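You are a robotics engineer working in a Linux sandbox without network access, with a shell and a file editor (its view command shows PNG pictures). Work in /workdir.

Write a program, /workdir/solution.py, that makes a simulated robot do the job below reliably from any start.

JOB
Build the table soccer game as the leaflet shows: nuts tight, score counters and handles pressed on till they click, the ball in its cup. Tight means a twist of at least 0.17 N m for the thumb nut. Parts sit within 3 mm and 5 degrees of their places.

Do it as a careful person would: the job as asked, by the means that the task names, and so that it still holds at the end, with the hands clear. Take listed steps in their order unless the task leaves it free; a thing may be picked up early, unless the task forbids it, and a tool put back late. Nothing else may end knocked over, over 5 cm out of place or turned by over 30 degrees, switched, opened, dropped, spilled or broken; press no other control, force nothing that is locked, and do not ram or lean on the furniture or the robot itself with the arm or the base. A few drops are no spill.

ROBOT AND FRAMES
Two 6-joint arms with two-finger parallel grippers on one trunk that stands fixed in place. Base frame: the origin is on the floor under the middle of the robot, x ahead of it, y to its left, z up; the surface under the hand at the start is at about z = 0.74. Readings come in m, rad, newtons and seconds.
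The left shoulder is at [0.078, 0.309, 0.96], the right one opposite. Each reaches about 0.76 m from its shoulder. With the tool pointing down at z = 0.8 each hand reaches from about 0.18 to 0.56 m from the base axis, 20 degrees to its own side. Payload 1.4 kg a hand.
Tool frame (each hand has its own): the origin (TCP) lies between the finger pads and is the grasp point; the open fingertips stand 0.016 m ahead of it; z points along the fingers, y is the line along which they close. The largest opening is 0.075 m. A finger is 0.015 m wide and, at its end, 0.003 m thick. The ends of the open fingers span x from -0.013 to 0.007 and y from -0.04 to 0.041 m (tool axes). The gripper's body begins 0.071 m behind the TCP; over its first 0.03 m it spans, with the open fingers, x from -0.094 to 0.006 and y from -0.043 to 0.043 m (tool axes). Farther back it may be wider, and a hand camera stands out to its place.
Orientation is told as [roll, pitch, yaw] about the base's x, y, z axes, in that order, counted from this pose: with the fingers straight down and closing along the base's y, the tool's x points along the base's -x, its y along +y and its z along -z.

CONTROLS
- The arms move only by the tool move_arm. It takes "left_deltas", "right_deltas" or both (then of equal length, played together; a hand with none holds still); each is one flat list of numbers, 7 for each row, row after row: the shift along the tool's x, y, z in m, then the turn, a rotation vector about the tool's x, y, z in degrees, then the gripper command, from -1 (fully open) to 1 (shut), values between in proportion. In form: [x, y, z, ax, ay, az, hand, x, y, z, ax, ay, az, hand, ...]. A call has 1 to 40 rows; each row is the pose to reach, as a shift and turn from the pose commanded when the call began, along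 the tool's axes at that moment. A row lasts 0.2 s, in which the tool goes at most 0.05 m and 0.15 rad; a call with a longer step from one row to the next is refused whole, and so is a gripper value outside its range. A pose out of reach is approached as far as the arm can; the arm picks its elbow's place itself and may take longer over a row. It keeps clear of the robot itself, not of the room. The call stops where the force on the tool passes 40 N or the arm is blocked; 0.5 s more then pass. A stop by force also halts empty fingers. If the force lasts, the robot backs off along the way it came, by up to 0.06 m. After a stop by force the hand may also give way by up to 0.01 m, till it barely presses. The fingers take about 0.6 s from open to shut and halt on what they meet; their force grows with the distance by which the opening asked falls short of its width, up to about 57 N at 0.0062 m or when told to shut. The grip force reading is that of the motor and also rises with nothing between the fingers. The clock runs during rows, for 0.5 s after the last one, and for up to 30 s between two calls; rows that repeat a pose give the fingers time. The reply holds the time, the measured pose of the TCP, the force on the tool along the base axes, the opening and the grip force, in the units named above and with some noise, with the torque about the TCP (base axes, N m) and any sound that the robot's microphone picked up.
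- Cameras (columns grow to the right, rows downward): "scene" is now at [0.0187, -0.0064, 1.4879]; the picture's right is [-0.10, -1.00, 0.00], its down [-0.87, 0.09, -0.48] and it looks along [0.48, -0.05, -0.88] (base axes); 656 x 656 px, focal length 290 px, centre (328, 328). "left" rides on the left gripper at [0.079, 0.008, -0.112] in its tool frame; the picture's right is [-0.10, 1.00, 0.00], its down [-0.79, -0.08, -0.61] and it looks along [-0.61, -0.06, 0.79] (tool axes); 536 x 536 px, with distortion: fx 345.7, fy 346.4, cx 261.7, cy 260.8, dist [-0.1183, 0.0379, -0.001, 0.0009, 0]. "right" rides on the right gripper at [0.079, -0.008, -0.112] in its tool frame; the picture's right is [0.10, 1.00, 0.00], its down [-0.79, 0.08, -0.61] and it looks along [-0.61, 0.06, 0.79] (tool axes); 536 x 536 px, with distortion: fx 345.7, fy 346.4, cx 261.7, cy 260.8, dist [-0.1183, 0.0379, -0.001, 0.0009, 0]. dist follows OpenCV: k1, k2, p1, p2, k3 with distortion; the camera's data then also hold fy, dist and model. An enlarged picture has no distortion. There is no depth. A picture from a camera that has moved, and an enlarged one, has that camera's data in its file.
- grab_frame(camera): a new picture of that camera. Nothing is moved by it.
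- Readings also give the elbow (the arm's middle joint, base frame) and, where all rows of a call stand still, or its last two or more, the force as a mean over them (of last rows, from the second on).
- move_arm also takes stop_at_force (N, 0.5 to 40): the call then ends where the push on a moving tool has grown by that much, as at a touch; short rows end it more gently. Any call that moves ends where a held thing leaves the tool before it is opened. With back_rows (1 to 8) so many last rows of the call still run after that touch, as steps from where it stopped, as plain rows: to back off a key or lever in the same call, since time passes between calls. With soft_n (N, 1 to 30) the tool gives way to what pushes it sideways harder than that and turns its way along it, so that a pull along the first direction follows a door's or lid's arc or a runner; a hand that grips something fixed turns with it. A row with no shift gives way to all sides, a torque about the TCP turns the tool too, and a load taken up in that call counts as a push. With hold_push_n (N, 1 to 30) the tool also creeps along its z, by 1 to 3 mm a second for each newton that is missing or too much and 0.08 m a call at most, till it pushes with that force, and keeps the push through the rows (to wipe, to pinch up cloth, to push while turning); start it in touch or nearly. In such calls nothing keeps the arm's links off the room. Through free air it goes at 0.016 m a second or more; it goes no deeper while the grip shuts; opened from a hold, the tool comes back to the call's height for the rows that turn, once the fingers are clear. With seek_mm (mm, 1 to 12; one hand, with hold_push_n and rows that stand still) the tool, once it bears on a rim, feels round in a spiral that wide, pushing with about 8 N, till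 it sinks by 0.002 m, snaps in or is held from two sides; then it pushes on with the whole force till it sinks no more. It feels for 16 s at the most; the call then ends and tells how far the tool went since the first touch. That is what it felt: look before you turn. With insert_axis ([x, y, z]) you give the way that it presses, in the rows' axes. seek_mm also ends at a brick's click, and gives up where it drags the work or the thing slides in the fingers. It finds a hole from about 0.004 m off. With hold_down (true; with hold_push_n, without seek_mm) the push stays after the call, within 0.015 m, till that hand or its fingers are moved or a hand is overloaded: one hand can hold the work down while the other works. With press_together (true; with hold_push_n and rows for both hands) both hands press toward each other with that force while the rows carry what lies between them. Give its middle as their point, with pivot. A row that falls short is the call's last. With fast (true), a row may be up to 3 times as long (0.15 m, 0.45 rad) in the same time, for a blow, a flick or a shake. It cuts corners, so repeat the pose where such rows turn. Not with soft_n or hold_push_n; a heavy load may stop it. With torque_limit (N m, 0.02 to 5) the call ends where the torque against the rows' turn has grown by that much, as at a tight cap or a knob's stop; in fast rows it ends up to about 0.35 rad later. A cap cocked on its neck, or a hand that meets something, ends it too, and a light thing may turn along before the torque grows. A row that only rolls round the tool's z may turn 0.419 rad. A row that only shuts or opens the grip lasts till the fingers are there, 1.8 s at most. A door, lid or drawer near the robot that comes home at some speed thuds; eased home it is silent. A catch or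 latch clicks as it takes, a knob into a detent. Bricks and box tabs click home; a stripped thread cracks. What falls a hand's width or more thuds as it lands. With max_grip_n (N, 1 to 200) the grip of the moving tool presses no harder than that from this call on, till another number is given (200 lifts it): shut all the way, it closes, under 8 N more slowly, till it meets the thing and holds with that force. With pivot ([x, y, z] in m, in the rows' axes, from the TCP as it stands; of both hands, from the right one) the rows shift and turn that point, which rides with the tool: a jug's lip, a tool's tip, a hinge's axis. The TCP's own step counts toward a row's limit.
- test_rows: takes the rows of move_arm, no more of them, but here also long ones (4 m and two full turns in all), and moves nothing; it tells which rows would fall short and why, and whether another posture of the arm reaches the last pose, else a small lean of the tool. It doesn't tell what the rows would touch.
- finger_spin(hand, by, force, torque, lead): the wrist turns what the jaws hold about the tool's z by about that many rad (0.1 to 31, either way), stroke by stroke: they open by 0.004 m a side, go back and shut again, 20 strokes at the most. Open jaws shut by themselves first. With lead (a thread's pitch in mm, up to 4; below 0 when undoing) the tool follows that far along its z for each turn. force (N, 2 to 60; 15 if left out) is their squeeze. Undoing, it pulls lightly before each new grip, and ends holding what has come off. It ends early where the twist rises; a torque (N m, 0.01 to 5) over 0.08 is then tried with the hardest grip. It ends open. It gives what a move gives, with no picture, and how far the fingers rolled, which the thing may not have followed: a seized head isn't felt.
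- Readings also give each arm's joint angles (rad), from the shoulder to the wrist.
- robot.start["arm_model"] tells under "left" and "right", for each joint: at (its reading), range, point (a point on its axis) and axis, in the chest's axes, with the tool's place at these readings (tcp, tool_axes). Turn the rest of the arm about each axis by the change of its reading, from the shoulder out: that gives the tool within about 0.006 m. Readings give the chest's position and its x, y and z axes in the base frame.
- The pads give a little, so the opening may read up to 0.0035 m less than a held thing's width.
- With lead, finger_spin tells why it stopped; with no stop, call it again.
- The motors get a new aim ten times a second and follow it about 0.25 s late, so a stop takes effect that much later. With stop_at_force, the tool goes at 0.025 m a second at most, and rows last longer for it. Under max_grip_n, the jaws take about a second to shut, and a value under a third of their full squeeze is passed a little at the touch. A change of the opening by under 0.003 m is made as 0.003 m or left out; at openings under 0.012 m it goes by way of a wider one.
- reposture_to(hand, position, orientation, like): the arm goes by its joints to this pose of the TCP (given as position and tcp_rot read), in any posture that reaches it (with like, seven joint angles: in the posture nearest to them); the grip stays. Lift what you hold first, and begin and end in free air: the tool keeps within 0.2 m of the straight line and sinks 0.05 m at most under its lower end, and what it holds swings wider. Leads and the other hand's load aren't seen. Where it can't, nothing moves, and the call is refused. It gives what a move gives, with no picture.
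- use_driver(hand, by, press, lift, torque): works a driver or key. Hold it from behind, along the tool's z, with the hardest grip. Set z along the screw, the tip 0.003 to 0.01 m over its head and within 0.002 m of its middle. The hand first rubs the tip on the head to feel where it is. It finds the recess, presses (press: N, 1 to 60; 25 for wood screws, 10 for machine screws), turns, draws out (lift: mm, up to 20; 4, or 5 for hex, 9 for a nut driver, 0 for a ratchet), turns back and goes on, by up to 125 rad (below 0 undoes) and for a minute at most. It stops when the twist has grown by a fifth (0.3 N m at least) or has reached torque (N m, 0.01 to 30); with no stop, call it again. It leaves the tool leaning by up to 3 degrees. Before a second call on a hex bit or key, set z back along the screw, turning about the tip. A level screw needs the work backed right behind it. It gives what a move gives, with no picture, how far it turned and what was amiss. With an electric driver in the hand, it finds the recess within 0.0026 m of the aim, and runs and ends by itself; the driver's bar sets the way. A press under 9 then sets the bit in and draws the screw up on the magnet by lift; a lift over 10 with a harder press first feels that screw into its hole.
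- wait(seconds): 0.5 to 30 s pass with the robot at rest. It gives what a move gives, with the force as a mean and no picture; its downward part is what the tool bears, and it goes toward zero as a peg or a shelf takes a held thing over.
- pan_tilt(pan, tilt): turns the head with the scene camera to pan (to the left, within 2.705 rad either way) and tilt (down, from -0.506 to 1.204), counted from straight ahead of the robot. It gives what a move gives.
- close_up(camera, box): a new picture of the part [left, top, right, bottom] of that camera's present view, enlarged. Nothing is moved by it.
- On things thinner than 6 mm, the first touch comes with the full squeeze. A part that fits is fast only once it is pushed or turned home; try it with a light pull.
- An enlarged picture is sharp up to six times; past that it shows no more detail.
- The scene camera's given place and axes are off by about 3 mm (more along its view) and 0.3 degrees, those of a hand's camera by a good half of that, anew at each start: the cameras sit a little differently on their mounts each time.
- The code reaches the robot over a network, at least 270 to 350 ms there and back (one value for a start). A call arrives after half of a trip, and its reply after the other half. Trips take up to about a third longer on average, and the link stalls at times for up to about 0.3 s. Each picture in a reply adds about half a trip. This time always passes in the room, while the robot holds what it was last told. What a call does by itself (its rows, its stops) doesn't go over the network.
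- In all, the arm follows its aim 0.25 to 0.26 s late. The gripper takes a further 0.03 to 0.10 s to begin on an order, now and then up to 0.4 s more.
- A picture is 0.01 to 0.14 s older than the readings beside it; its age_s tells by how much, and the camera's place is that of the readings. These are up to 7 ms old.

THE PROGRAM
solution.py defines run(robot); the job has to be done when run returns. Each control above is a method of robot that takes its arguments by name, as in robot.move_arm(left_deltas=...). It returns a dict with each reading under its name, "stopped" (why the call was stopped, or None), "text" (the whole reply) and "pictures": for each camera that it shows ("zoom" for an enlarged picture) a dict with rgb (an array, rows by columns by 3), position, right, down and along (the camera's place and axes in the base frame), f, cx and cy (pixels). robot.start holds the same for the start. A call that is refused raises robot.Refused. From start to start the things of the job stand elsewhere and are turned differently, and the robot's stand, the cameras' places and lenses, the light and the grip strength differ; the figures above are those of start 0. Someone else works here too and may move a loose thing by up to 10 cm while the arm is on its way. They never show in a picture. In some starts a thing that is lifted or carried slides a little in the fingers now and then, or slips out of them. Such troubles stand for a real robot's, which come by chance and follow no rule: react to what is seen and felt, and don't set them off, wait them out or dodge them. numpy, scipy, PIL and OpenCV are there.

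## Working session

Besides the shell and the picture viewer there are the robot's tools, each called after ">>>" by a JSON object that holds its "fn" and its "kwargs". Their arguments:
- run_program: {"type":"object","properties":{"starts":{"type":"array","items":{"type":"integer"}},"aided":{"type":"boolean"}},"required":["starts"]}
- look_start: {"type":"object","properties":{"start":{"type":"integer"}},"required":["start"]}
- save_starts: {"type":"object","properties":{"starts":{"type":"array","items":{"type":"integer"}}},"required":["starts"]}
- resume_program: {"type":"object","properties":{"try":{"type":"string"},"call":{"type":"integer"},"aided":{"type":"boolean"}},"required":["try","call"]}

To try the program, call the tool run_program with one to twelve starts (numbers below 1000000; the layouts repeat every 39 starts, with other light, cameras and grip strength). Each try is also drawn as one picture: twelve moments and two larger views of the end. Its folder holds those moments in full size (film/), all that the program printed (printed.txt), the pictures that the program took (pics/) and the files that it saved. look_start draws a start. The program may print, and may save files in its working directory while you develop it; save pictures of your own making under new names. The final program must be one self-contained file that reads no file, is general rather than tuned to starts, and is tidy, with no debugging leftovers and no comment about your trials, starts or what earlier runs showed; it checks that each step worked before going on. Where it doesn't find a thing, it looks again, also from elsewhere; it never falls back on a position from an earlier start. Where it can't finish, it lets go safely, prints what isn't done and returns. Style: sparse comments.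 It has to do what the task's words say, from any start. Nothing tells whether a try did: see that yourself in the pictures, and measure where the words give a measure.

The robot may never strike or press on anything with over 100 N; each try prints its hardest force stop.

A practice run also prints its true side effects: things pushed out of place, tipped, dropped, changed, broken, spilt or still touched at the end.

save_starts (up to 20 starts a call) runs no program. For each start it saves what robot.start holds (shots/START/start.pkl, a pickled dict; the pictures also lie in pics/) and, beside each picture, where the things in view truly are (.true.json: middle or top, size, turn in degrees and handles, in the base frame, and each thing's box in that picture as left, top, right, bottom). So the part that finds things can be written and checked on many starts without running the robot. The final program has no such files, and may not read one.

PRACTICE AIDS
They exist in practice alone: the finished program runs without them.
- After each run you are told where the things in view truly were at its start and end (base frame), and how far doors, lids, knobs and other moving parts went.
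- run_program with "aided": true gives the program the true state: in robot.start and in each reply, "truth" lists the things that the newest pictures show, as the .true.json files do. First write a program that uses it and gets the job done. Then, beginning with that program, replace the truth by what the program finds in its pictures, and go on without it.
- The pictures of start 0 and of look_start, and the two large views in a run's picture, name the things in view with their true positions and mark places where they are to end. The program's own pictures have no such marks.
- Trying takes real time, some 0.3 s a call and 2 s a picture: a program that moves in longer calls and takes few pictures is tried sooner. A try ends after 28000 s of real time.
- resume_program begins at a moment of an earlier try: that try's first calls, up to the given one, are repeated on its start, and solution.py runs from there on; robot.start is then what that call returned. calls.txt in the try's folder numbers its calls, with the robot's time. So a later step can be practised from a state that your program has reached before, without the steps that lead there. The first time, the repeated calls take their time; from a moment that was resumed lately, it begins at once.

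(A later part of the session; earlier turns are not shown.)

```bash
cd /workdir; cat src/j_hands.py
```

```text
# ---------------------------------------------------------------- handling things

def hollow(kind, view, T, end, others):
    """Whether the goal's side or the handle's end that faces the camera is the open one; None if that is unclear."""
    if kind is GOAL:
        P = np.array([(15 * end, y, z) for y in range(-16, 17, 2) for z in range(-18, -3)]) * MM
    else:
        P = np.array([(x / 2, 31 * end, z / 2) for x in range(-12, 13) for z in range(-12, 13)]) * MM
    if view.shows(put(T, P), others).mean() < 0.9:
        return None
    colours = view.sample(view.pixels(put(T, P)))
    if kind is GOAL:
        rg, gb, light = ratios(colours)
        return np.median(rg + gb) > 0.2 * np.percentile(light, 90) / np.percentile(light, 20)
    grey = cv2.GaussianBlur(colours.mean(-1).reshape(25, 25), (0, 0), 1.5).ravel() + 1
    darkest = grey[norm(P[:, ::2], axis=1) < 0.004].min() / np.median(grey)
    return None if 0.62 < darkest < 0.82 else darkest < 0.82


class Hands(Scene):
    """Finding, taking, carrying and setting down."""

    fumbles = 0

    def taken(self, *but):
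        return footprint(self.bodies(*but)) | ~self.table | (self.heights > 0)

    def measure(self, thing, views, spread, T=None):
        """Fits a thing's pose. Its apparent size, which blur and shadows falsify, counts for little."""
        T = thing.pose if T is None else T
        ray = T[:3, :3].T @ (T[:3, 3] - views[0].pose[:3, 3]) * 0.35 * MM / thing.kind.radius
        wide = spread + np.pad(np.outer(ray, ray), (0, 3))
        others = self.bodies(thing)
        found = fit(views, thing.body, T, wide, others, thing.kind.tint, 0.4)
        likeness, found.shown = views[0].likeness(thing.kind, found.pose, others)
        in_shade = thing.kind in RODS and thing.base in self.arms
        found.score = np.sqrt(found.edges * max(likeness, 0.6 * in_shade))
        found.pose = nudge(T, spread @ np.linalg.solve(wide, gap(T, found.pose)))
        log("  fit", thing.kind.name, mmd(gap(T, found.pose)), round(found.score, 2), '=', round(found.edges, 2), round(likeness, 2), round(found.count))
        return found

    def check(self, thing, views):
        """Whether a thing at rest shows about where it should; its pose is then corrected."""
        racked = thing.kind in RODS and thing.base is not None and thing.pose[2, 2] > 0.7
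        for mm in (2.5, 8):
            spread = thing.kind.spread(thing.pose, mm, mm * min(0.04 / thing.kind.radius, 1), 1.2)
            found = self.measure(thing, views, spread + racked * loose(0, [0, 2 * mm, 0]))
            if found.score > max(0.58 - 0.08 * thing.doubts, 0.42):
                roll = gap(thing.pose, found.pose)[4] * racked
                thing.move(nudge(found.pose, [0, 0, 0, 0, -roll, 0]), thing.base)
                if found.score > 0.8:
                    thing.doubts = min(thing.doubts, 2)
                return True
        self.ghosts.append((thing.kind, thing.pose[:3, 3]))
        return False

    def hunt(self, kind, around):
        """Searches ever farther from a point for a thing of this kind that is not yet known."""
        def belief(offer):
            return offer[0] * 0.4 ** sum(k is kind and norm(offer[1].pose[:3, 3] - place) < 0.015 for k, place in self.ghosts)

        views = []
        for radius, least in ((0.04, 0.25), (0.12, 0.2), (0.28, 0.17), (1.5, 0.12), (1.5, 0.02)):
            wanted = (norm(CELLS - around[:2], axis=2) < radius + kind.radius) & (distance_from(self.table) < 0.02) & (REACH < 0.8)
            bases = [(base, floors) for base, floors in ((self.case, (0.015, 0.025, 0.06, 0.07)), (self.rack, (0.01, 0.05)))
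                     if (wanted & footprint([(base.body, base.pose)])).any()]
            for rank, arm in enumerate(self.nearest(around)):
                new = list(self.sweep(arm, wanted, 10, views, 0.25 if radius + kind.radius < 0.1 else 0.31))
                views += new
                if not views or rank and not new:
                    continue
                offers = [offer for base, floors in [(None, (0.0,)), *bases] for offer in self.candidates(
                    Chart(views, self.bodies(), base), kind, 4 if base else 12, ~wanted | (self.heights > 0), floors=floors)]
                for offer in sorted(offers, key=belief, reverse=True)[:6]:
                    thing = offer[1]
                    log("  offer", kind.name, thing.pose[:3, 3] * 1000, round(np.degrees(yaw_of(thing.pose))), round(offer[0], 2), round(belief(offer), 2), bool(thing.base))
                    if belief(offer) > least and norm(thing.pose[:2, 3] - around[:2]) < radius + 0.015:
                        self.things.append(thing)
                        if thing.base is None and belief(offer) > 0.3 or self.locate(thing):
                            log("found", kind.name, thing.pose[:3, 3] * 1000, round(np.degrees(yaw_of(thing.pose))), round(offer[0], 2))
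                            return thing
                        self.things.remove(thing)
                        self.ghosts += [(kind, thing.pose[:3, 3])] * 2
        raise Trouble(f"a {kind.name} was not found")

    def locate(self, thing):
        """Measures from two sides a thing that may lie at any height and slant. False if it does not show."""
        views = self.overlook(thing.pose[:3, 3], 0.24, 2)
        found = self.measure(thing, views, thing.kind.spread(thing.pose, 6, 4, *(8, 8) * bool(thing.base)))
        if found.score > 0.5:
            thing.move(found.pose, thing.base)
        return found.score > 0.5 and not thing.buried()

    def recover(self, thing):
        """Forgets a thing that is not where it was thought to be, and finds it again."""
        if thing is not self.case and not thing.fast:
            self.things.remove(thing)
            self.hunt(thing.kind, thing.pose[:3, 3]).doubts = thing.doubts + 1

    def find_case(self):
        case = self.case
        for distance in (0.3, 0.4, 0.45):
            views = self.overlook(case.pose[:3, 3], distance)
            best = self.measure(case, views, CASE.spread(case.pose, 8, 4))
            if best.score < 0.72:
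                best = max(best, find_landmark(views[0], CASE), key=lambda found: found.score)
            if best.score > 0.55:
                return case.move(CASE.settled(best.pose))
        raise Trouble("the case was not found")

    def face(self, thing):
        """Looks from the side to learn which way round a goal or a handle lies."""
        axis, middle, room = int(thing.kind is HANDLE), thing.pose[:3, 3], self.room()
        if abs(thing.pose[2, axis]) > 0.7:
            thing.faced = True
            return
        yaws = np.degrees(np.arctan2(*thing.pose[1::-1, axis])) + np.array([0, -20, 20, -40, 40])
        offers = [(arm, T) for distance in (0.22, 0.3) for arm in self.nearest(middle)
                  for T in arm.viewpoints(middle, distance, (45, 55), np.r_[yaws, yaws + 180])]
        offers = ((arm, T) for arm, T in offers if room.around(hand_at(75), T) > 0.015 and self.headroom(T, hand_at(75).corners) > -0.07)
        for arm, T in itertools.islice(offers, 0, 30, 5):
            arm.opening = OPEN
            self.travel(arm, T)
            view = self.look(arm, thing.box(0.015))
            if not self.check(thing, [view]):
                break
            end = np.sign(put(inv(thing.pose), view.pose[:3, 3])[axis])
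            opened = hollow(thing.kind, view, thing.pose, end, self.bodies(thing))
            log("  face", thing.kind.name, end, opened)
            if opened is not None:
                thing.move(thing.pose @ frame(R=HALF["z"]) if opened == (end > 0) else thing.pose, thing.base)
                thing.faced = True
                return
        self.recover(thing)

    def approach(self, arm, thing, W):
        """Takes the open hand over a pose at a thing. False if the thing does not show there; it is then searched for."""
        arm.opening, room = OPEN, self.room()
        poses = [arm.lifted(W, rise) for rise in (0.06, 0.08, 0.1)]
        self.travel(arm, next((T for T in poses if room.around(hand_at(75), T) > 0.006), poses[-1]))
        if self.check(thing, [self.look(arm, thing.box(0.02))]):
            return True
        self.misses.append(W)
        self.recover(thing)
        return False

    def descend(self, arm, thing, grasp, rise, play):
        """Lines the fingers up over a pose on a thing, to within a play along the tool's axes, and lowers them to it."""
        arm.follow(arm.paced(arm.shaft(shifted(thing.pose @ grasp, Z * (rise + 0.009)), arm.pose)[::-1], 0.7), rest=0)
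        bias = np.zeros(3)
        for _ in range(6):
            W = shifted(thing.pose @ grasp, Z * rise)
            arm.peck(shifted(W, -bias), -Z)
            bias += 0.8 * (arm.pose - W)[:3, 3]
            self.check(thing, [self.look(arm, thing.box(0.01))])
            miss = gap(shifted(thing.pose @ grasp, Z * rise), arm.pose)
            log("  hover", mmd(miss))
            if np.all(np.abs(miss[:3]) < play):
                break
        arm.peck(shifted(thing.pose @ grasp, Z * rise - bias), -Z, rise)
        return thing.pose @ grasp

    def take(self, thing, hop):
        """Grips a thing. False if it lay elsewhere than thought, so that the grip has to be chosen anew."""
        arm, planned = hop.arm, thing.pose
        if not self.approach(arm, thing, planned @ hop.grasp):
            return False
        if norm(thing.box() - put(planned, put(inv(thing.pose), thing.box())), axis=1).max() > 0.008:
            return False
        arm.grip(hop.openings[0])
        rise = put(thing.pose, thing.body.corners)[:, 2].max() + 0.003 - put(thing.pose @ hop.grasp, hand_at(75).corners)[:, 2].min()
        W = self.descend(arm, thing, hop.grasp, max(rise, 0.008), (0.0035, max((arm.opening - hop.width) / 2 - 0.002, 0.0008), 0.0035))
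        log("  at grasp", mmd(gap(W, arm.pose)))
        if 0.0012 < -gap(W, arm.pose)[2] < 0.006:
            arm.ramp(arm.aim + arm.reading_for(W) - arm.q)
            log("  at grasp again", mmd(gap(W, arm.pose)))
        if arm.pose[2, 3] - W[2, 3] < 0.004:
            arm.shut(max_grip_n=thing.kind.squeeze)
            log("  width", arm.width * 1000, hop.width * 1000, mmd(gap(W, arm.pose)))
            if hop.width - 0.005 < arm.width < hop.width + 0.0035:
                slid = gap(np.eye(4), inv(arm.pose) @ W) * [1, 0, 1, 0, 1, 0]
                thing.move(arm.pose @ nudge(np.eye(4), slid) @ inv(hop.grasp), arm)
                thing.gripped, thing.rested, thing.doubts, self.fumbles = thing.local, planned, 0, 0
                return True
        thing.doubts += 1
        self.fumbles += 1
        self.misses.append(W)
        self.let_go(arm, hop.openings[0])
        if thing.base is None:
            self.recover(thing)
        return False

    def let_go(self, arm, opening):
        arm.relax()
        arm.grip(opening)
        arm.glide(arm.lifted(arm.pose, 0.035), 0.4, rest=0)

    def feel(self, thing, views):
        """Measures how a thing sits in the hand."""
        arm = thing.base
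        pinch = inv(thing.gripped) @ frame(PAD)
        J = np.kron(np.eye(2), pinch[:3, :3])
        J[:3, 3:] = np.cross(np.eye(3), pinch[:3, 3]) @ pinch[:3, :3]
        near, far = (J @ loose([mm, 1, mm], [0.7, degrees, 1]) @ J.T for mm, degrees in ((1.5, 1.5), (5, 6)))
        found = self.measure(thing, views, near, arm.pose @ thing.gripped)
        if found.score < 0.7:
            slipped = self.measure(thing, views, far)
            if slipped.score > found.score + 0.06:
                found, thing.gripped = slipped, inv(arm.pose) @ slipped.pose
        if found.score > 0.45:
            thing.move(found.pose, arm)

    def lay(self, thing, pose, opening):
        arm = thing.base
        self.travel(arm, arm.lifted(pose @ inv(thing.local), 0.02))
        if arm.width < 0.002:
            raise Trouble(f"the {thing.kind.name} was dropped")
        self.feel(thing, [self.look(arm, thing.box(0.005))])
        arm.glide(shifted(pose @ inv(thing.local), -Z * 0.003), 0.25, free=False)
        log("  laid", mmd(gap(pose, thing.pose)))
        thing.move(thing.kind.settled(thing.pose))
        thing.faced &= thing.kind is not GOAL or thing.pose[2, :3] @ thing.rested[2, :3] > 0.7
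        self.let_go(arm, opening)

    def put_down(self, thing):
        """Lays the thing in a hand on a free spot nearby, as low as the fingers allow."""
        arm, room = thing.base, self.room(thing)
        placed, _, costs = free_spots(thing.kind, self.taken(thing))
        rises = np.maximum(-underside(placed @ inv(thing.local), arm.hand), 0)
        placed[:, 2, 3] += rises
        W = placed @ inv(thing.local)
        costs = costs + tilt_of(W) / 20 + 3 * norm((W - arm.pose)[:, :3, 3], axis=1) + 300 * rises
        for i in np.argsort(costs):
            if arm.handy(W[i], 0.05):
                opening = widest(room, W[i], arm.width)[0]
                if opening:
                    return self.lay(thing, placed[i], opening)
        raise Trouble(f"there is no room for the {thing.kind.name}")

    def regroup(self):
        """Frees the hands after a mishap, and looks for what may have moved."""
        for arm in self.arms:
            if self.load(arm) is None and self.headroom(arm.pose, arm.hand.corners) < -0.01:
                self.let_go(arm, arm.opening)
        for arm in self.arms:
            thing = self.load(arm)
            if thing and arm.holding():
                self.put_down(thing)
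            elif thing:
                self.recover(thing)
        for thing in self.things:
            thing.doubts = min(thing.doubts, 3)
        self.find_case()

    def haul(self, arm, poses, force):
        """Drags what the hand grips, and adds what the load holds back to the commands. False if it sticks."""
        arm.ramp(arm.aim + arm.effort(arm.q, force))
        for step, T in enumerate(poses + poses[-1:] * 5):
            moved = arm.ramp(arm.reading_for(T) + arm.aim - arm.q, 3)
            miss = norm((arm.pose - T)[:2, 3]) if moved else np.inf
            if miss > 0.028 or step > len(poses) and miss < 0.004:
                break
        arm.relax()
        return miss < 0.008

    def fetch(self, thing):
        """Drags a thing that no hand can grip where it lies, or finds that it lies elsewhere. False if neither."""
        self.fumbles = 0
        fixed = footprint([(t.body, t.pose) for t in self.things if t.kind in (CASE, RACK, RING)]) | (distance_from(self.table) > 0.02)
        plan = thing.kind is not BALL and not thing.base and tow(self.arms, self.room(thing), thing, fixed, self.taken(thing))
        if not plan:
            shows = self.check(thing, self.overlook(thing.pose[:3, 3], 0.24, 2))
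            if not shows:
                self.recover(thing)
            return not shows
        (arm, W, shift), planned = plan, thing.pose
        log("tow", thing.kind.name, arm.side, W[:3, 3] * 1000, tilt_of(W).round(), shift * 1000)
        if not self.approach(arm, thing, W):
            return True
        self.misses.append(W)
        arm.grip(0)
        W = self.descend(arm, thing, inv(thing.pose) @ shifted(W, (thing.pose - planned)[:3, 3]), 0.005, 0.002)
        aims = arm.bear(arm.line(W, shifted(W, shift), 0.2), 2 * unit(shift) - 5 * Z)
        if arm.ramp(aims[0], 6):
            arm.send(aims + aims[-1:])
            thing.move(shifted(thing.pose, (arm.pose - W)[:3, 3] * [1, 1, 0]))
        log("  towed", mmd(gap(shifted(W, shift), arm.pose)))
        self.let_go(arm, 0)
        self.recover(thing)
        return True

    # ------------------------------------------------------------ fitting parts into the case

    def sight(self, arm, thing):
        """Measures the case, and a thing in the hand, in the same pictures."""
        views = [self.look(arm), self.look(arm, thing.box(0.02))]
        for mm in (1.5, 8):
            found = self.measure(self.case, views, loose(mm, [0.4, 0.4, mm / 3]))
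            if found.score > 0.72:
                self.case.move(found.pose)
                break
        if found.score < 0.4 and found.shown > 0.25 or found.edges < 0.5 and found.count > 25:
            raise Trouble("the case is not where it was")
        if thing.base is arm and arm.width > 0.002:
            self.feel(thing, views[::-1])
        return views

    def enter(self, thing, seat, local):
        """Lines the thing in the hand up with a seat, and pecks at it till it has found its way in."""
        def peck(aside, depth):
            W = shifted(self.case.pose @ local, aside) @ inv(thing.local)
            arm.peck(frame(W[:3, 3] - bias[0], turn(-bias[1]) @ W[:3, :3]), way, depth)
            miss, twist = (arm.pose - W)[:3, 3], rotvec(arm.pose[:3, :3] @ W[:3, :3].T)
            bias[:] += 0.3 * np.array([miss - way * (miss @ way), way * (twist @ way)]) if depth else 0.7 * np.array([miss, twist])
            self.sight(arm, thing)
            off = (thing.pose - self.case.pose @ local)[:3, 3]
            log("  peck", round(depth * 1000), "sunk", round((off @ way + seat.depth) * 1000, 1), "track", miss * 1000, "off", mmd(gap(self.case.pose @ local, thing.pose)))
            return off @ way + seat.depth, norm((off - way * (off @ way)) @ (self.case.pose @ seat.local)[:3, :3] / seat.leeway[:3] / MM)

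        def hopeless():
            return arm.width < 0.002 or arm.slack(self.case.pose @ local @ inv(thing.local)) < 0

        arm, bias, way = thing.base, np.zeros((2, 3)), self.case.pose[:3, :3] @ seat.way
        self.sight(arm, thing)
        for _ in range(3):
            if hopeless() or peck(-way * (seat.depth + 0.003), 0)[1] < 0.8:
                break
        tries = 0
        for _ in range(16):
            if hopeless():
                return False
            aside = MM * np.sqrt(max(tries - 2, 0)) * 0.9 * turn(way * 2.4 * tries) @ self.case.pose[:3, 0]
            sunk, astray = peck(aside - way * seat.depth, max(seat.catch, -MM) + 0.004)
            if sunk > seat.catch and astray < (2 if seat.depth else 1.2):
                return True
            tries += 1
            if seat.kind is NUT and -0.006 < sunk < -0.0015:
                # It met the post early, so it hangs lower in the fingers than it seems to.
                lower = frame(-sunk * way @ arm.pose[:3, :3])
                thing.local, thing.gripped, tries = lower @ thing.local, lower @ thing.gripped, min(tries, 2)
        return False

    def slide(self, thing, seat, local):
        """Slides the thing in the hand on to its place, and shakes it where it sticks. False if it stays stuck."""
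        arm, bias, way = thing.base, np.zeros(3), self.case.pose[:3, :3] @ seat.way
        for attempt in range(6):
            miss = (thing.pose - self.case.pose @ local)[:3, 3]
            log("  slide", round(-miss @ way * 1000, 1), mmd(gap(self.case.pose @ local, thing.pose)))
            home = -miss @ way < seat.spare + 0.0003 * (attempt - 1)
            if home or attempt == 5 or arm.width < 0.002:
                return home
            bias += 0.7 * (miss - way * (miss @ way)) * (attempt > 0)
            W = self.case.pose @ local @ inv(thing.local)
            back = np.clip(seat.depth + miss @ way - seat.catch, 0, 0.005)
            eased = [shifted(W, way * (miss @ way - back) - bias)] * (attempt > 1)
            poses = [arm.pose, *eased, shifted(W, -bias)]
            aims = arm.leading([q for A, B in zip(poses, poses[1:]) for q in arm.line(A, B, 0.12)])
            push = arm.effort(arm.q, way * (attempt + 1) * (0.7 - 0.6 * way[2]))
            shake = [RUN_UP * 0.3 * attempt * np.array([1, 0, 0, 0, 1, 1]) * s for s in (1, 1, -1, -1, 1, 1, -1, -1, 0) if attempt > 1]
            arm.send(aims + [aims[-1] + push + s for s in shake + [0, 0]])
            if (W - arm.pose)[:3, 3] @ way > seat.spare:
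                self.sight(arm, thing)

    def press(self, loads, limit):
        """Pushes ever harder with each arm along its way, up to a limit. True once something clicks."""
        starts, first, ways = {arm: arm.pose for arm in loads}, next(iter(loads)), np.array(list(loads.values()))
        clicks, leads = first.clicks, {arm: np.clip(arm.aim - arm.q, -1.2 * RUN_UP, 1.2 * RUN_UP) for arm in loads}
        for force in np.r_[1, 2, 4, np.arange(6, limit, 3), limit, limit]:
            moved = np.array([(arm.strained - starts[arm])[:3, 3] for arm in loads])
            along = np.sum(moved * ways, 1, keepdims=True)
            astray = moved - ways * along
            if first.clicks > clicks or norm(astray, axis=1).max() > 0.01 or np.abs(along).max() > 0.03:
                break
            postures = {arm: arm.reading_for(shifted(starts[arm], shift)) for arm, shift in zip(loads, ways * along.mean() - astray)}
            aims = {arm: q + leads[arm] + arm.effort(q, loads[arm] * force) for arm, q in postures.items()}
            rows = 2 + int(max(np.abs(aim - arm.aim).max() for arm, aim in aims.items()) / 0.03)
            if not drive({arm: [*np.linspace(arm.aim, aim, rows + 1)[1:], aim] for arm, aim in aims.items()}):
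                break
            log("  press", round(force, 1), [((arm.strained - starts[arm])[:3, 3] * 1000, arm.reply[arm.side + "_contact_force"]) for arm in loads])
        else:
            if first.clicks == clicks and limit < 30:
                drive({arm: [arm.aim] * 15 for arm in loads}, hold_push_n=30, press_together=len(loads) > 1)
                log("  held", [((arm.strained - starts[arm])[:3, 3] * 1000, arm.reply[arm.side + "_contact_force"]) for arm in loads], first.reply["text"][:300])
                for arm in loads:
                    arm.anchor()
        drive({arm: list(np.linspace(arm.aim, arm.q, 7)[1:]) for arm in loads})
        return first.clicks > clicks
```

```bash
cd /workdir; cat src/k_job.py; cat dev/x8.py dev/_cfg.py
```

```text
# ---------------------------------------------------------------- the job

class Seat:
    """A part's place in the case, and how far (mm and degrees) the part may be off it.

    The part slides in along the way by the depth; it has entered from the catch on, and may be let go the spare
    short of its place or at one of the offsets. The hand leans no more than the lean there.
    """

    def __init__(self, name, kind, place, yaw, travel, leeway, way=-Z, lean=35, offsets=()):
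        self.name, self.kind, self.way, self.lean = name, kind, way, lean
        (self.depth, self.catch, self.spare), self.leeway = np.array(travel) * MM, np.array(leeway, float)
        self.local = frame(np.array(place) * MM + Z * FEET * MM, turn(Z * rad(yaw)))
        offsets = [np.eye(4), *offsets]
        self.ends = np.array([self.local @ D @ S for D in offsets for S in kind.twins])
        self.costs = np.repeat([norm(D[:3, 3]) / 0.003 + norm(rotvec(D[:3, :3])) for D in offsets], len(kind.twins))
        self.standoff = self.depth + (0.037 if kind in (HANDLE, BALL) else 0.01)
        self.thing, self.done, self.shunned = None, False, []

    def fitting(self, arms, T):
        """The ends with the case at a pose, and what it costs to lean, come up to them and press with each grip."""
        ends, way = T @ self.ends, T[:3, :3] @ self.way
        W = np.tile(ends[:, None] @ self.kind.grasps, (1, len(arms), 1, 1))
        costs = self.costs[:, None] + np.where(tilt_of(W) > self.lean, np.inf, (tilt_of(W) / 35) ** 2)
        costs += efforts(arms, self.kind, frame(-way * self.standoff) @ ends)
        for end, grip in np.argwhere(np.isfinite(costs) & (self.kind in COUNTERS)):
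            costs[end, grip] += max(32 - arms[grip // len(self.kind.grasps)].strength(W[end, grip], way), 0) / 8
        return ends, costs

    def strain(self, T):
        """How badly the case stands for this seat at each of these poses."""
        P, (x, y), yaw = T[:, :3] @ self.local[:, 3], T[:, :2, 3].T, np.arctan2(T[:, 1, 0], T[:, 0, 0])
        skew, ahead = wrap(2 * yaw) / 2, T[:, 0, 0] > 0
        aslant = {side: skew - np.arctan2(*(P - base).T[1::-1]) for side, base in BASE.items()}
        if self.kind is HANDLE:
            cost = ((P[:, 0] - 0.375) / 0.115) ** 6 + ((y + 0.04) / 0.04) ** 2 + (skew / rad(3.5) + 0.2) ** 2
        elif self.kind is BALL:
            cost = ((x - np.where(ahead, 0.46, 0.35)) / 0.02) ** 2 + ((y + np.where(ahead, 0.03, 0.24)) / 0.04) ** 2 + (skew / rad(10) - 1.2) ** 2
        elif self.kind in RODS:
            cost = stretch(T[:, :3, 3], "left", 0.6) + stretch(P, "right", 0.53) + (aslant["right"] / rad(22)) ** 4
        else:
            far, gain = {RAIL: (0.55, 0), NUT: (0.5, 0), GOAL: (0.5, 0.06)}.get(self.kind, (0.5, 0.02))
            cost = np.minimum(*(stretch(P, side, far + gain * np.minimum(aslant[side] ** 2 / 0.25, 1)) for side in BASE))
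            cost += np.exp((0.262 - P[:, 0]) / 0.005) * (self.kind in COUNTERS)
        return cost + sum(4 * np.exp(-np.sum((T - S)[:, :2, 3] ** 2, 1) / 0.02 ** 2 - (wrap(yaw - yaw_of(S)) / 0.15) ** 2) for S in self.shunned)


def stretch(P, side, far):
    """How awkward it is for an arm to work at these points."""
    r = norm(P[:, :2] - BASE[side][:2], axis=1)
    return np.exp((r - far) / 0.008) + np.exp((0.19 - r) / 0.01) + np.exp((0.246 - P[:, 0]) / 0.005)


def slot(kind, x, yaw):
    """A rod's place; one picked up lying on its side goes in with its men's feet toward the middle."""
    rolled = frame(R=turn(Y * np.pi / 2 * np.sign(x) * np.cos(rad(yaw))))
    return Seat(kind.name, kind, (x, 0, 50), yaw, (7, 4.5, 2.6), (2.5, 15, 2.5, 2, 60, 2), lean=46, offsets=[rolled])


def handle_seat(rod):
    """The handle's place with the rod pushed to its stop."""
    x, outward = rod.local[0, 3] / MM, round(rod.local[1, 1])
    seat = Seat(f"handle of the {rod.name}", HANDLE, (x, 146 * outward, 50), 90 - 90 * outward, (20.5, 4, 2), (3, 6, 3, 5, 60, 5), -Y * outward, 10)
    seat.rod = rod
    return seat


def between(A, B, t):
    return frame(A[:3, 3] + t * (B[:3, 3] - A[:3, 3]), A[:3, :3] @ turn(t * rotvec(A[:3, :3].T @ B[:3, :3])))


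class Job(Hands):
    def __init__(self, robot):
        super().__init__(robot)
        goals = [Seat("goal", GOAL, (x, 0, 30), yaw, (44, 3.5, 1.5), (3, 2.5, 2.5, 4, 4, 4)) for x, yaw in ((-154.3, 180), (154.3, 0))]
        reds, blues = [slot(RODS[2], -100, 0), slot(RODS[3], 34, 0)], [slot(RODS[0], -34, 180), slot(RODS[1], 100, 180)]
        rails = [Seat("side rail", RAIL, (0, y, 60), 0, (24, 4, 1.5), (2.5, 2.5, 2.5, 5, 1, 1)) for y in (89, -89)]
        nuts = [Seat("thumb nut", NUT, (x, y, 78), 0, (6, 2.8, 2.6), (2.5, 2.5, 4, 8, 8, 360)) for x in (-132, 132) for y in (89, -89)]
        counters = [Seat(kind.name, kind, (x, 0, 55.5), 0, (7, 2.5, 3.5), (2.5, 2.5, 2.5, 3, 5, 3), lean=16) for kind, x in zip(COUNTERS, (-144, 144))]
        cup = Seat("ball", BALL, (*CUP, 43.5), 0, (0, -5, 6), (3, 3, 4, 360, 360, 360), lean=50, offsets=[frame(Z * h * MM) for h in (4, 8, 12, 16)])
        self.steps = [goals, reds, blues, rails, nuts, counters, [handle_seat(rod) for rod in reds + blues], [cup]]

    def seats(self):
        return [seat for step in self.steps for seat in step]

    def loose_parts(self, kind=None):
        seated = [seat.thing for seat in self.seats()]
        return [t for t in self.things if t not in seated and t.kind in (*LOOSE, *RODS) and kind in (None, t.kind)]

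    def build(self):
        self.survey()
        checkpoint(self, True)
        for step in self.steps:
            self.work_through(step)

    def work_through(self, step):
        """Fills a step's seats: of two slots the farther first, else the one that is handiest as the case stands."""
        def urgency(seat):
            if seat.kind in RODS:
                return -put(self.case.pose, seat.local[:3, 3])[0]
            return seat.strain(self.case.pose[None])[0]

        while not all(seat.done for seat in step):
            self.complete(min((seat for seat in step if not seat.done), key=urgency))

    def complete(self, seat):
        for attempt in range(9):
            try:
                if attempt:
                    self.regroup()
                if attempt in (3, 5, 7):
                    seat.shunned.append(self.case.pose)
                self.bring_case(seat)
                if seat.thing is None:
                    if seat.kind in (*RODS, HANDLE) and attempt < 3:
                        self.clear(distance_from(footprint([(seat.kind.body, self.case.pose @ seat.local)])) < 0.01)
                    self.mount(seat)
                if seat.kind is NUT:
                    self.screw(seat)
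                if seat.kind is HANDLE:
                    self.clamp(seat)
                    self.centre(seat)
                seat.done = True
                log("DONE", seat.name)
                checkpoint(self)
                return
            except Trouble as trouble:
                log("TROUBLE", trouble)
                print(f"{seat.name}: {trouble}")
        raise Trouble(f"the {seat.name} could not be fitted")

    # ------------------------------------------------------------ moving the case

    def barred(self, T):
        """The cells that must be free for the case, with all that is on it, to be dragged to a pose and used there."""
        swept = footprint([(CASE.body, between(self.case.pose, T, t)) for t in np.linspace(0, 1, 9)])
        riders = [(seat.kind.body, T @ inv(self.case.pose) @ seat.thing.pose) for seat in self.seats() if seat.thing]
        return (distance_from(swept | footprint(riders)) < 0.01) | (distance_from(footprint([(CASE.body, T)])) < 0.02)

    def in_the_way(self, barred):
        return [t for t in self.loose_parts() if t.base is None and t.kind is not RING and barred[cells(put(t.pose, t.body.p))].any()]

    def shoving(self, T):
        """For each of these poses, how hard the case would crowd the ring or the rack on its way there."""
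        start, costs = self.case.pose, 0
        spots = [(t.pose[:3, 3], 0.028) for t in self.things if t.kind is RING] + [(p, 0.1) for p in self.rack.box()[::2]]
        share = np.linspace(0, 1, 9)[:, None]
        spin = np.exp(-1j * (yaw_of(start) + share * wrap(np.arctan2(T[:, 1, 0], T[:, 0, 0]) - yaw_of(start))))
        for point, margin in spots:
            p = spin * ((point - start[:3, 3] - share[..., None] * (T - start)[:, :3, 3]) @ [1, 1j, 0])
            clear = np.maximum(np.abs(p.real) - 0.176, np.abs(p.imag) - 0.095)
            costs += (np.maximum(np.minimum(margin, clear[0]) - clear.min(0), 0) / 0.003) ** 2
        return costs

    def choose_stand(self, seat):
        """Where the case should stand for a seat, and if it can for later ones: on the table, with little to clear away."""
        start, inland = self.case.pose, distance_from(~self.table)
        T = np.array([flat(0, 0, yaw + np.pi * (start[0, 0] < 0)) for yaw in rad(range(-42, 43, 3))])
        places = GROUND[84:184:2, 152:320:4].reshape(-1, 1, 3)
        T = np.tile(T, (len(places), 1, 1, 1))
        T[..., :3, 3] = places
        footing = np.min([inland[cells(T @ np.r_[foot * MM, 1])] for foot in box(-130, 130, -75, 75, 0, 0)[0]], 0)
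        T, footing = T[footing > 0.003], footing[footing > 0.003]
        costs = seat.strain(T) + sum(np.minimum(other.strain(T) / 1.5, 1) ** 2 for other in self.seats() if not other.done and other is not seat)
        costs += self.shoving(T) + np.exp((0.007 - footing) / 0.003) + 0.5 * ~self.table[cells(T @ seat.local[:, 3])]
        costs += 2 * norm((T - start)[:, :2, 3], axis=1) + 0.6 * norm((T - start)[:, :2, 0], axis=1)
        best = np.inf, start
        order = np.argsort(costs)
        for i in np.r_[order[:100], order[100:1000:5], order[1000:10000:30]]:
            if costs[i] < best[0]:
                clearing = sum({RAIL: 1.5, BALL: 1.2}.get(t.kind, 0.7) + 10 * t.stuck for t in self.in_the_way(self.barred(T[i])))
                best = min(best, (costs[i] + clearing, T[i]), key=lambda offer: offer[0])
        log("stand", seat.name, round(best[0], 1), best[1][:2, 3] * 1000, round(np.degrees(yaw_of(best[1]))), seat.strain(np.array([start, best[1]])))
        return best[1]

    def bring_case(self, seat):
        case = self.case
        if seat.strain(case.pose[None])[0] < 1.5:
            return
        stand, rise = self.choose_stand(seat), MM
        for _ in range(5):
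            off, (now, then) = gap(stand, case.pose), seat.strain(np.array([case.pose, stand]))
            if now < then + 1 or norm(off[:2]) + 0.15 * abs(off[5]) < 0.005:
                return
            self.clear(self.barred(stand) | CRAMPED)
            if self.in_the_way(self.barred(stand)):
                raise Trouble("the way for the case could not be cleared")
            riders = [seat.thing for seat in self.seats()]
            hop = route(self.arms, self.room(case), case, (stand[None], [0]), there=self.room(case, *riders))
            if hop is None:
                raise Trouble("the case cannot be gripped")
            if self.take(case, hop):
                start, off = case.pose, gap(case.pose, stand)
                steps = int(norm(off[:2]) / 0.015 + abs(off[5]) / 0.06) + 1
                poses = [shifted(between(start, stand, t / steps), Z * (rise if t < steps else MM)) @ inv(case.local)
                         for t in range(1, steps + 1)]
                if not self.haul(hop.arm, poses, 3 * unit((poses[0] - hop.arm.pose)[:3, 3])):
                    rise = 0.009
                case.move(CASE.settled(case.pose))
                self.let_go(hop.arm, hop.openings[1])
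            self.find_case()
            log("case off", mmd(gap(stand, case.pose)))

    def removal(self, thing, barred=False):
        """A carry that takes a thing to a free spot, if there is one."""
        placed, _, costs = free_spots(thing.kind, self.taken(thing) | barred)
        return route(self.arms, self.room(thing), thing, (placed, costs + 4 * norm(placed[:, :3, 3] - BASE["right"], axis=1)))

    def set_aside(self, thing, barred=False):
        """Has a go at taking a thing to a free spot. False if there is no way to."""
        hop = self.removal(thing, barred)
        if hop and self.take(thing, hop):
            self.lay(thing, hop.pose, hop.openings[1])
        return hop is not None

    def loosen(self, things, barred=False):
        """Makes one of these things easier to grip, by dragging it or by taking a neighbour away. False if it cannot."""
        around = distance_from(footprint([(thing.body, thing.pose) for thing in things])) < 0.09
        neighbours = [thing for thing in self.in_the_way(around) if thing not in things]
        return any(self.fetch(thing) for thing in things) or any(self.set_aside(thing, barred | around) for thing in neighbours)

    def clear(self, barred):
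        """Takes the loose parts off these cells, as far as it can."""
        for _ in range(30):
            in_way = self.in_the_way(barred)
            if not any(self.set_aside(thing, barred) for thing in in_way) and not self.loosen(in_way, barred):
                break
        for thing in in_way:
            thing.stuck = True

    # ------------------------------------------------------------ putting parts in their places

    def stopovers(self, thing):
        """Where a thing may be set down on its way: a rod in the empty slots, the rest on the table."""
        if thing.kind not in RODS:
            return [], free_spots(thing.kind, self.taken(thing))
        used = [t.local[0, 3] / MM for t in self.things if t.kind in RODS and t.base is self.case and t is not thing]
        slots = [slot(thing.kind, x, yaw) for x in SLOTS for yaw in (0, 180) if all(abs(x - u) > 10 for u in used)]
        slots, placed, costs = zip(*((seat, *end) for seat in slots for end in zip(*seat.fitting(self.arms, self.case.pose))))
        return slots, (np.array(placed), self.case.pose @ np.array([seat.local for seat in slots]), np.array(costs) + 1)

    def mount(self, seat):
        """Brings a part of the right kind to its seat, in as many carries as it takes."""
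        for _ in range(16):
            parts = [thing for thing in self.loose_parts(seat.kind) if thing.doubts < 5]
            parts, offers = parts or [self.hunt(seat.kind, self.case.pose[:3, 3])], []
            for thing in parts:
                slots, stops = self.stopovers(thing)
                hop = route(self.arms, self.room(thing), thing, seat.fitting(self.arms, CASE.settled(self.case.pose)), stops)
                if hop:
                    offers.append((hop, thing, slots))
            if not offers:
                if not self.loosen([thing for thing in parts if (thing.kind not in RODS or not thing.base) and not self.removal(thing)]):
                    seat.shunned.append(self.case.pose)
                    raise Trouble("it cannot be brought to its place")
                continue
            hop, thing, slots = min(offers, key=lambda offer: offer[0].cost + offer[1].doubts)
            if self.fumbles > 2 and thing.base is None and self.fetch(thing):
                continue
            if not thing.faced:
                self.face(thing)
            elif not self.take(thing, hop):
                continue
            elif hop.stop < 0:
                if self.insert(thing, seat, hop):
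                    seat.thing = thing
                    return
            elif slots:
                self.insert(thing, slots[hop.stop], hop)
            else:
                self.lay(thing, hop.pose, hop.openings[1])
        raise Trouble("it does not stay in its place")

    def insert(self, thing, seat, hop):
        """Puts the thing in the hand into a seat and lets go. True if it then shows there."""
        arm, way = hop.arm, self.case.pose[:3, :3] @ seat.way
        local = min(seat.ends, key=lambda local: norm(gap(self.case.pose @ local, hop.pose)))
        before = shifted(self.case.pose @ local @ inv(thing.local), -way * (seat.standoff + 0.002))
        self.travel(arm, arm.lifted(before, 0))
        home = self.enter(thing, seat, local) and self.slide(thing, seat, local)
        if home and seat.kind in COUNTERS:
            home = thing.fast = self.press({arm: way}, min(arm.strength(arm.pose, way), 36))
        if not home and arm.holding():
            self.misses.append(hop.pose @ hop.grasp)
            thing.faced, thing.doubts = seat.kind not in (GOAL, HANDLE), 1
            arm.glide(arm.lifted(before, 0), 0.3)
            raise Trouble("it did not go in")
        thing.move(thing.pose, self.case)
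        self.let_go(arm, hop.openings[1])
        if self.seated(thing, seat, self.sight(arm, thing)) or thing.fast or self.inspect(thing, seat):
            return thing.fast or seat.kind not in COUNTERS
        if not self.locate(thing):
            self.recover(thing)
        return False

    def seated(self, thing, seat, views):
        """Measures a part that should lie in a seat, and tells whether it does."""
        local = min((seat.local @ S for S in seat.kind.twins), key=lambda local: norm(gap(self.case.pose @ local, thing.pose)))
        spread = np.minimum(seat.leeway, 12) * 0.6
        found, *wider = (self.measure(thing, views[::-1], loose(k * spread[:3], k * spread[3:]), self.case.pose @ local) for k in (1, 3))
        found = max(found, *wider, key=lambda fit: fit.score + 0.06 * (fit is found))
        thing.move(found.pose, self.case)
        off = gap(local, thing.local)
        log("seated", seat.name, mmd(off), round(found.score, 2))
        return found.score > 0.45 and np.all(np.abs(np.r_[off[:3] / MM, np.degrees(off[3:])]) < seat.leeway)

    def inspect(self, thing, seat):
        """Looks at a seat from above."""
        arm = self.overlook(put(self.case.pose, seat.local[:3, 3]), 0.27)[0].arm
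        return self.seated(thing, seat, self.sight(arm, thing))

    # ------------------------------------------------------------ nuts and handles

    def screw(self, seat):
        """Turns a nut down stroke by stroke, till the wrist lags by the twist that it meets or the hardest grip slips."""
        nut, home = seat.thing, shifted(seat.local, -Z * 0.006)
        arm, poses = stroke(self.arms, self.room(nut), put(self.case.pose, home[:3, 3]))
        if arm is None:
            raise Trouble("it cannot be turned")
        log("stroke", arm.side, len(poses) * 6, tilt_of(poses[0]).round())
        height, lags, bias, slips = (nut.local - home)[2, 3], [0.6], np.zeros(3), 0
        arm.opening = 0.042
        self.travel(arm, arm.lifted(frame(nut.pose[:3, 3]) @ poses[0], 0.025))
        for count in range(1100 // len(poses)):
            W = frame(put(self.case.pose, home[:3, 3] + Z * np.clip(height, 0, 0.006))) @ poses
            if count:
                back = np.array([arm.reading_for(shifted(T, Z * 0.007)) for T in W])
                arm.follow(arm.paced([arm.q, *back[norm(back - arm.q, axis=1).argmin()::-1]], 2.4), rest=0, fast=True)
            for _ in range(3):
                arm.peck(shifted(W[0], -bias), -Z)
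                miss = (arm.pose - W[0])[:3, 3]
                bias += 0.7 * np.clip(miss, -0.004, 0.004)
                if norm(miss) < 0.0018:
                    break
            twist, slipped = arm.twist([arm.reading_for(T) for T in W], -2 * Z * (height > 0.0035), lags)
            found = self.measure(nut, self.sight(arm, nut)[::-1], loose([1, 1, 2], [1, 1, 0]), self.case.pose @ shifted(home, Z * height))
            nut.move(found.pose, self.case)
            height = (nut.local - home)[2, 3]
            log("  stroke", count, "miss", miss * 1000, "twist %.2f slipped %d height %.1f score %.2f" % (twist, slipped, height * 1000, found.score))
            if found.score < 0.4 and slipped:
                seat.thing = None
                raise Trouble("it came off")
            slips += (slipped or twist > 0.17) and height < 0.003
            if twist > TIGHT and height < 0.003 or slips > 5:
                return
        if twist < 0.1 and height < 0.003 and not slipped:
            self.overturn(seat)
        raise Trouble("it does not get tight")

    def overturn(self, seat):
        """Takes off a nut that spins on the rail, as it does upside down, and stands it on its rim."""
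        nut, seat.thing = seat.thing, None
        upended = nut.pose @ frame(R=HALF["x"])
        for S in NUT.twins:
            nut.move(upended @ S, self.case)
            if self.set_aside(nut):
                return

    def clamp(self, seat):
        """Squeezes a handle onto its rod between the shut fingers of both hands."""
        if seat.thing.fast:
            return
        rod, x, outward = seat.rod.thing, seat.local[0, 3], -seat.way[1]
        rod.move(self.case.pose @ shifted(seat.rod.local, seat.way * 0.012), self.case)
        faces = [((x, -0.098 * outward, 0.0645), -seat.way, -0.12), (put(seat.thing.local, Y * 0.031), seat.way, 0.02)]
        loads, limit = {}, 38
        for point, way, slope in faces:
            way = self.case.pose[:3, :3] @ way
            arm = self.left if way[1] < 0 else self.right
            T, force = poke(arm, self.room(), put(self.case.pose, point), way)
            if T is None:
                raise Trouble("it cannot be pressed")
            local, bias = inv(self.case.pose) @ T, np.zeros(3)
            arm.opening = 0
            self.travel(arm, shifted(T, -0.02 * way), alone=not loads)
            self.sight(arm, seat.thing)
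            for _ in range(5):
                T = shifted(self.case.pose @ local, -0.003 * way)
                arm.peck(shifted(T, -bias), way)
                miss = (arm.pose - T)[:3, 3]
                bias += 0.8 * miss
                log("  poke", arm.side, round(force), miss * 1000)
                if norm(miss) < 0.002:
                    break
            loads[arm], limit = unit(way + Z * slope), min(limit, force)
        seat.thing.fast = self.press(loads, limit)
        for arm, way in loads.items():
            arm.glide(shifted(arm.pose, -0.015 * way), 0.4, rest=0)
            self.let_go(arm, 0)
        self.find_case()
        if not seat.thing.fast:
            raise Trouble("it did not click")

    def centre(self, seat):
        """Draws a rod back to the middle by its handle, which also shows that the handle holds."""
        handle, rod = seat.thing, seat.rod.thing
        for _ in range(5):
            handle.move(rod.pose @ frame(Y * 0.1575), rod)
            if abs(rod.local[1, 3]) < 0.0025:
                return
            shift = -rod.local[1, 3] * self.case.pose[:3, 1]
            hop = route(self.arms, self.room(handle), handle, (shifted(handle.pose, shift)[None], [0]))
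            if hop and self.take(handle, hop):
                self.haul(hop.arm, [shifted(hop.arm.pose, shift * share) for share in (0.6, 1)], unit(shift))
                handle.move(handle.pose, self.case)
                self.let_go(hop.arm, hop.openings[1])
            self.inspect(rod, seat.rod)

    def finish(self):
        """Sets down what the hands hold, and takes them out of the way."""
        for arm in sorted(self.arms, key=lambda arm: self.load(arm) is None):
            try:
                if self.load(arm) and arm.holding():
                    self.put_down(self.load(arm))
            except Trouble:
                arm.glide(shifted(arm.pose, Z * (TABLE - self.load(arm).box()[:, 2].min())), 0.3, stop_at_force=8)
            if self.load(arm):
                self.things.remove(self.load(arm))
            try:
                self.let_go(arm, arm.opening or OPEN)
                self.park(arm)
            except Trouble as trouble:
                print(f"The {arm.side} arm could not be parked: {trouble}")


def run(robot):
    job = Job(robot)
    try:
        job.build()
    except Trouble as trouble:
        print(f"Stopped, as {trouble}.")
    job.finish()
    missing = [seat.name for seat in job.seats() if not seat.done]
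    print("Not done: " + ", ".join(missing) if missing else "The game is built.")


# ======================== dev scenarios
class Cap(BaseException): pass
DROPS = {}
_travel = Scene.travel
def _dropping(self, arm, T, rest=2, alone=True):
    if _TAPE[0].t > CAP: raise Cap()
    load = self.load(arm)
    key = load and next((k for k in DROPS if k in load.kind.name and DROPS[k]), None)
    if key and (DROPS[key][0] == 'table' or norm((T @ load.local - self.case.pose)[:2, 3]) < 0.22):
        where = DROPS[key].pop(0)
        P = np.r_[arm.hand.corners, put(load.local, load.body.corners)]
        if where == 'table':
            W = shifted(arm.pose, 0.03 * unit((T - arm.pose)[:3, 3] * [1, 1, 0]))
        else:
            d = (self.case.pose - T @ load.local)[:3, 3] * [1, 1, 0]
            W = shifted(T, d * min(0.075 / norm(d), 1) + [0, 0.01, 0])
            W = W @ frame(R=turn(Z * 0.25 * np.sign(arm.reading_for(W)[5])))
        _travel(self, arm, arm.lifted(W, max(-self.headroom(W, P), 0)), 0)
        log('TEST DROP', load.kind.name, where, load.pose[:3, 3] * 1000)
        arm.grip(OPEN)
        raise Trouble('test drop')
    return _travel(self, arm, T, rest, alone)
Scene.travel = _dropping


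def run(robot):
    robot = Tape(robot)
    S = Job(robot)
    start = int(os.getcwd().split('start')[-1])
    steps, drops, light = PLANS.get(start, (range(8), {}, False))
    DROPS.update(drops)
    S.steps = [S.steps[i][:1] if light and light != 'flip' and i in (4, 5, 6) else S.steps[i] for i in steps]
    if light == 'weak':
        S.steps[-1] = [handle_seat(r) for r in S.steps[0]]
        S.press = lambda loads, limit: Job.press(S, loads, 10)
    elif light is True: S.screw = S.clamp = S.centre = lambda seat: None
    try:
        S.survey(); checkpoint(S, True)
        if light == 'tip':
            for k, g in enumerate(S.loose_parts(GOAL)):
                placed, _, costs = free_spots(GOAL, S.taken(g)); sel = placed[:, 2, 0] * (1 - 2 * k) > 0.5
                for _ in range(3):
                    hop = route(S.arms, S.room(g), g, (placed[sel], costs[sel]))
                    if hop and g in S.things and S.take(g, hop):
                        S.lay(g, hop.pose, hop.openings[1]); log('TIPPED', g.pose[:3] @ np.diag([1, 1, 1, 1000])); S.recover(g); log('NOW', S.things[-1].pose[:3] @ np.diag([1, 1, 1, 1000])); break
        if light == 'flip':
            for k, g in enumerate(sorted(S.loose_parts(NUT), key=lambda g: abs(g.pose[0, 3] - 0.4))[:3]):
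                for _ in range(4):
                    placed, lying, costs = free_spots(NUT, S.taken(g)); sel = np.abs(placed[:, 2, 2]) < 0.1
                    hop = g in S.things and route(S.arms, S.room(g), g, (placed[sel], costs[sel]), (placed, lying, costs))
                    if hop and S.take(g, hop):
                        S.lay(g, hop.pose, hop.openings[1]); log('TIPPED', g.pose[:3] @ np.diag([1, 1, 1, 1000]))
                        if hop.stop < 0:
                            if k == 0: g.move(g.pose @ frame(R=HALF['x']))
                            else: S.recover(g); log('NOW', S.things[-1].pose[:3] @ np.diag([1, 1, 1, 1000]))
                            break
        for step in S.steps:
            try: S.work_through(step)
            except Exception as e:
                log('GAVE UP', e, '' if isinstance(e, Trouble) else traceback.format_exc()); print('GAVE UP', repr(e)); checkpoint(S)
                if not GO_ON: break
                try: S.regroup()
                except Trouble: pass
        S.finish()
        log('END', [s.name for s in S.seats() if not s.done]); print('not done:', [s.name for s in S.seats() if not s.done])
    except (Exception, Cap):
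        log(traceback.format_exc()); print(traceback.format_exc()[-300:]); checkpoint(S)
CAP, GO_ON = 6000, True
PLANS = {79: ((3,4), {}, 'flip'), 80: ((3,4), {}, 'flip')}
```

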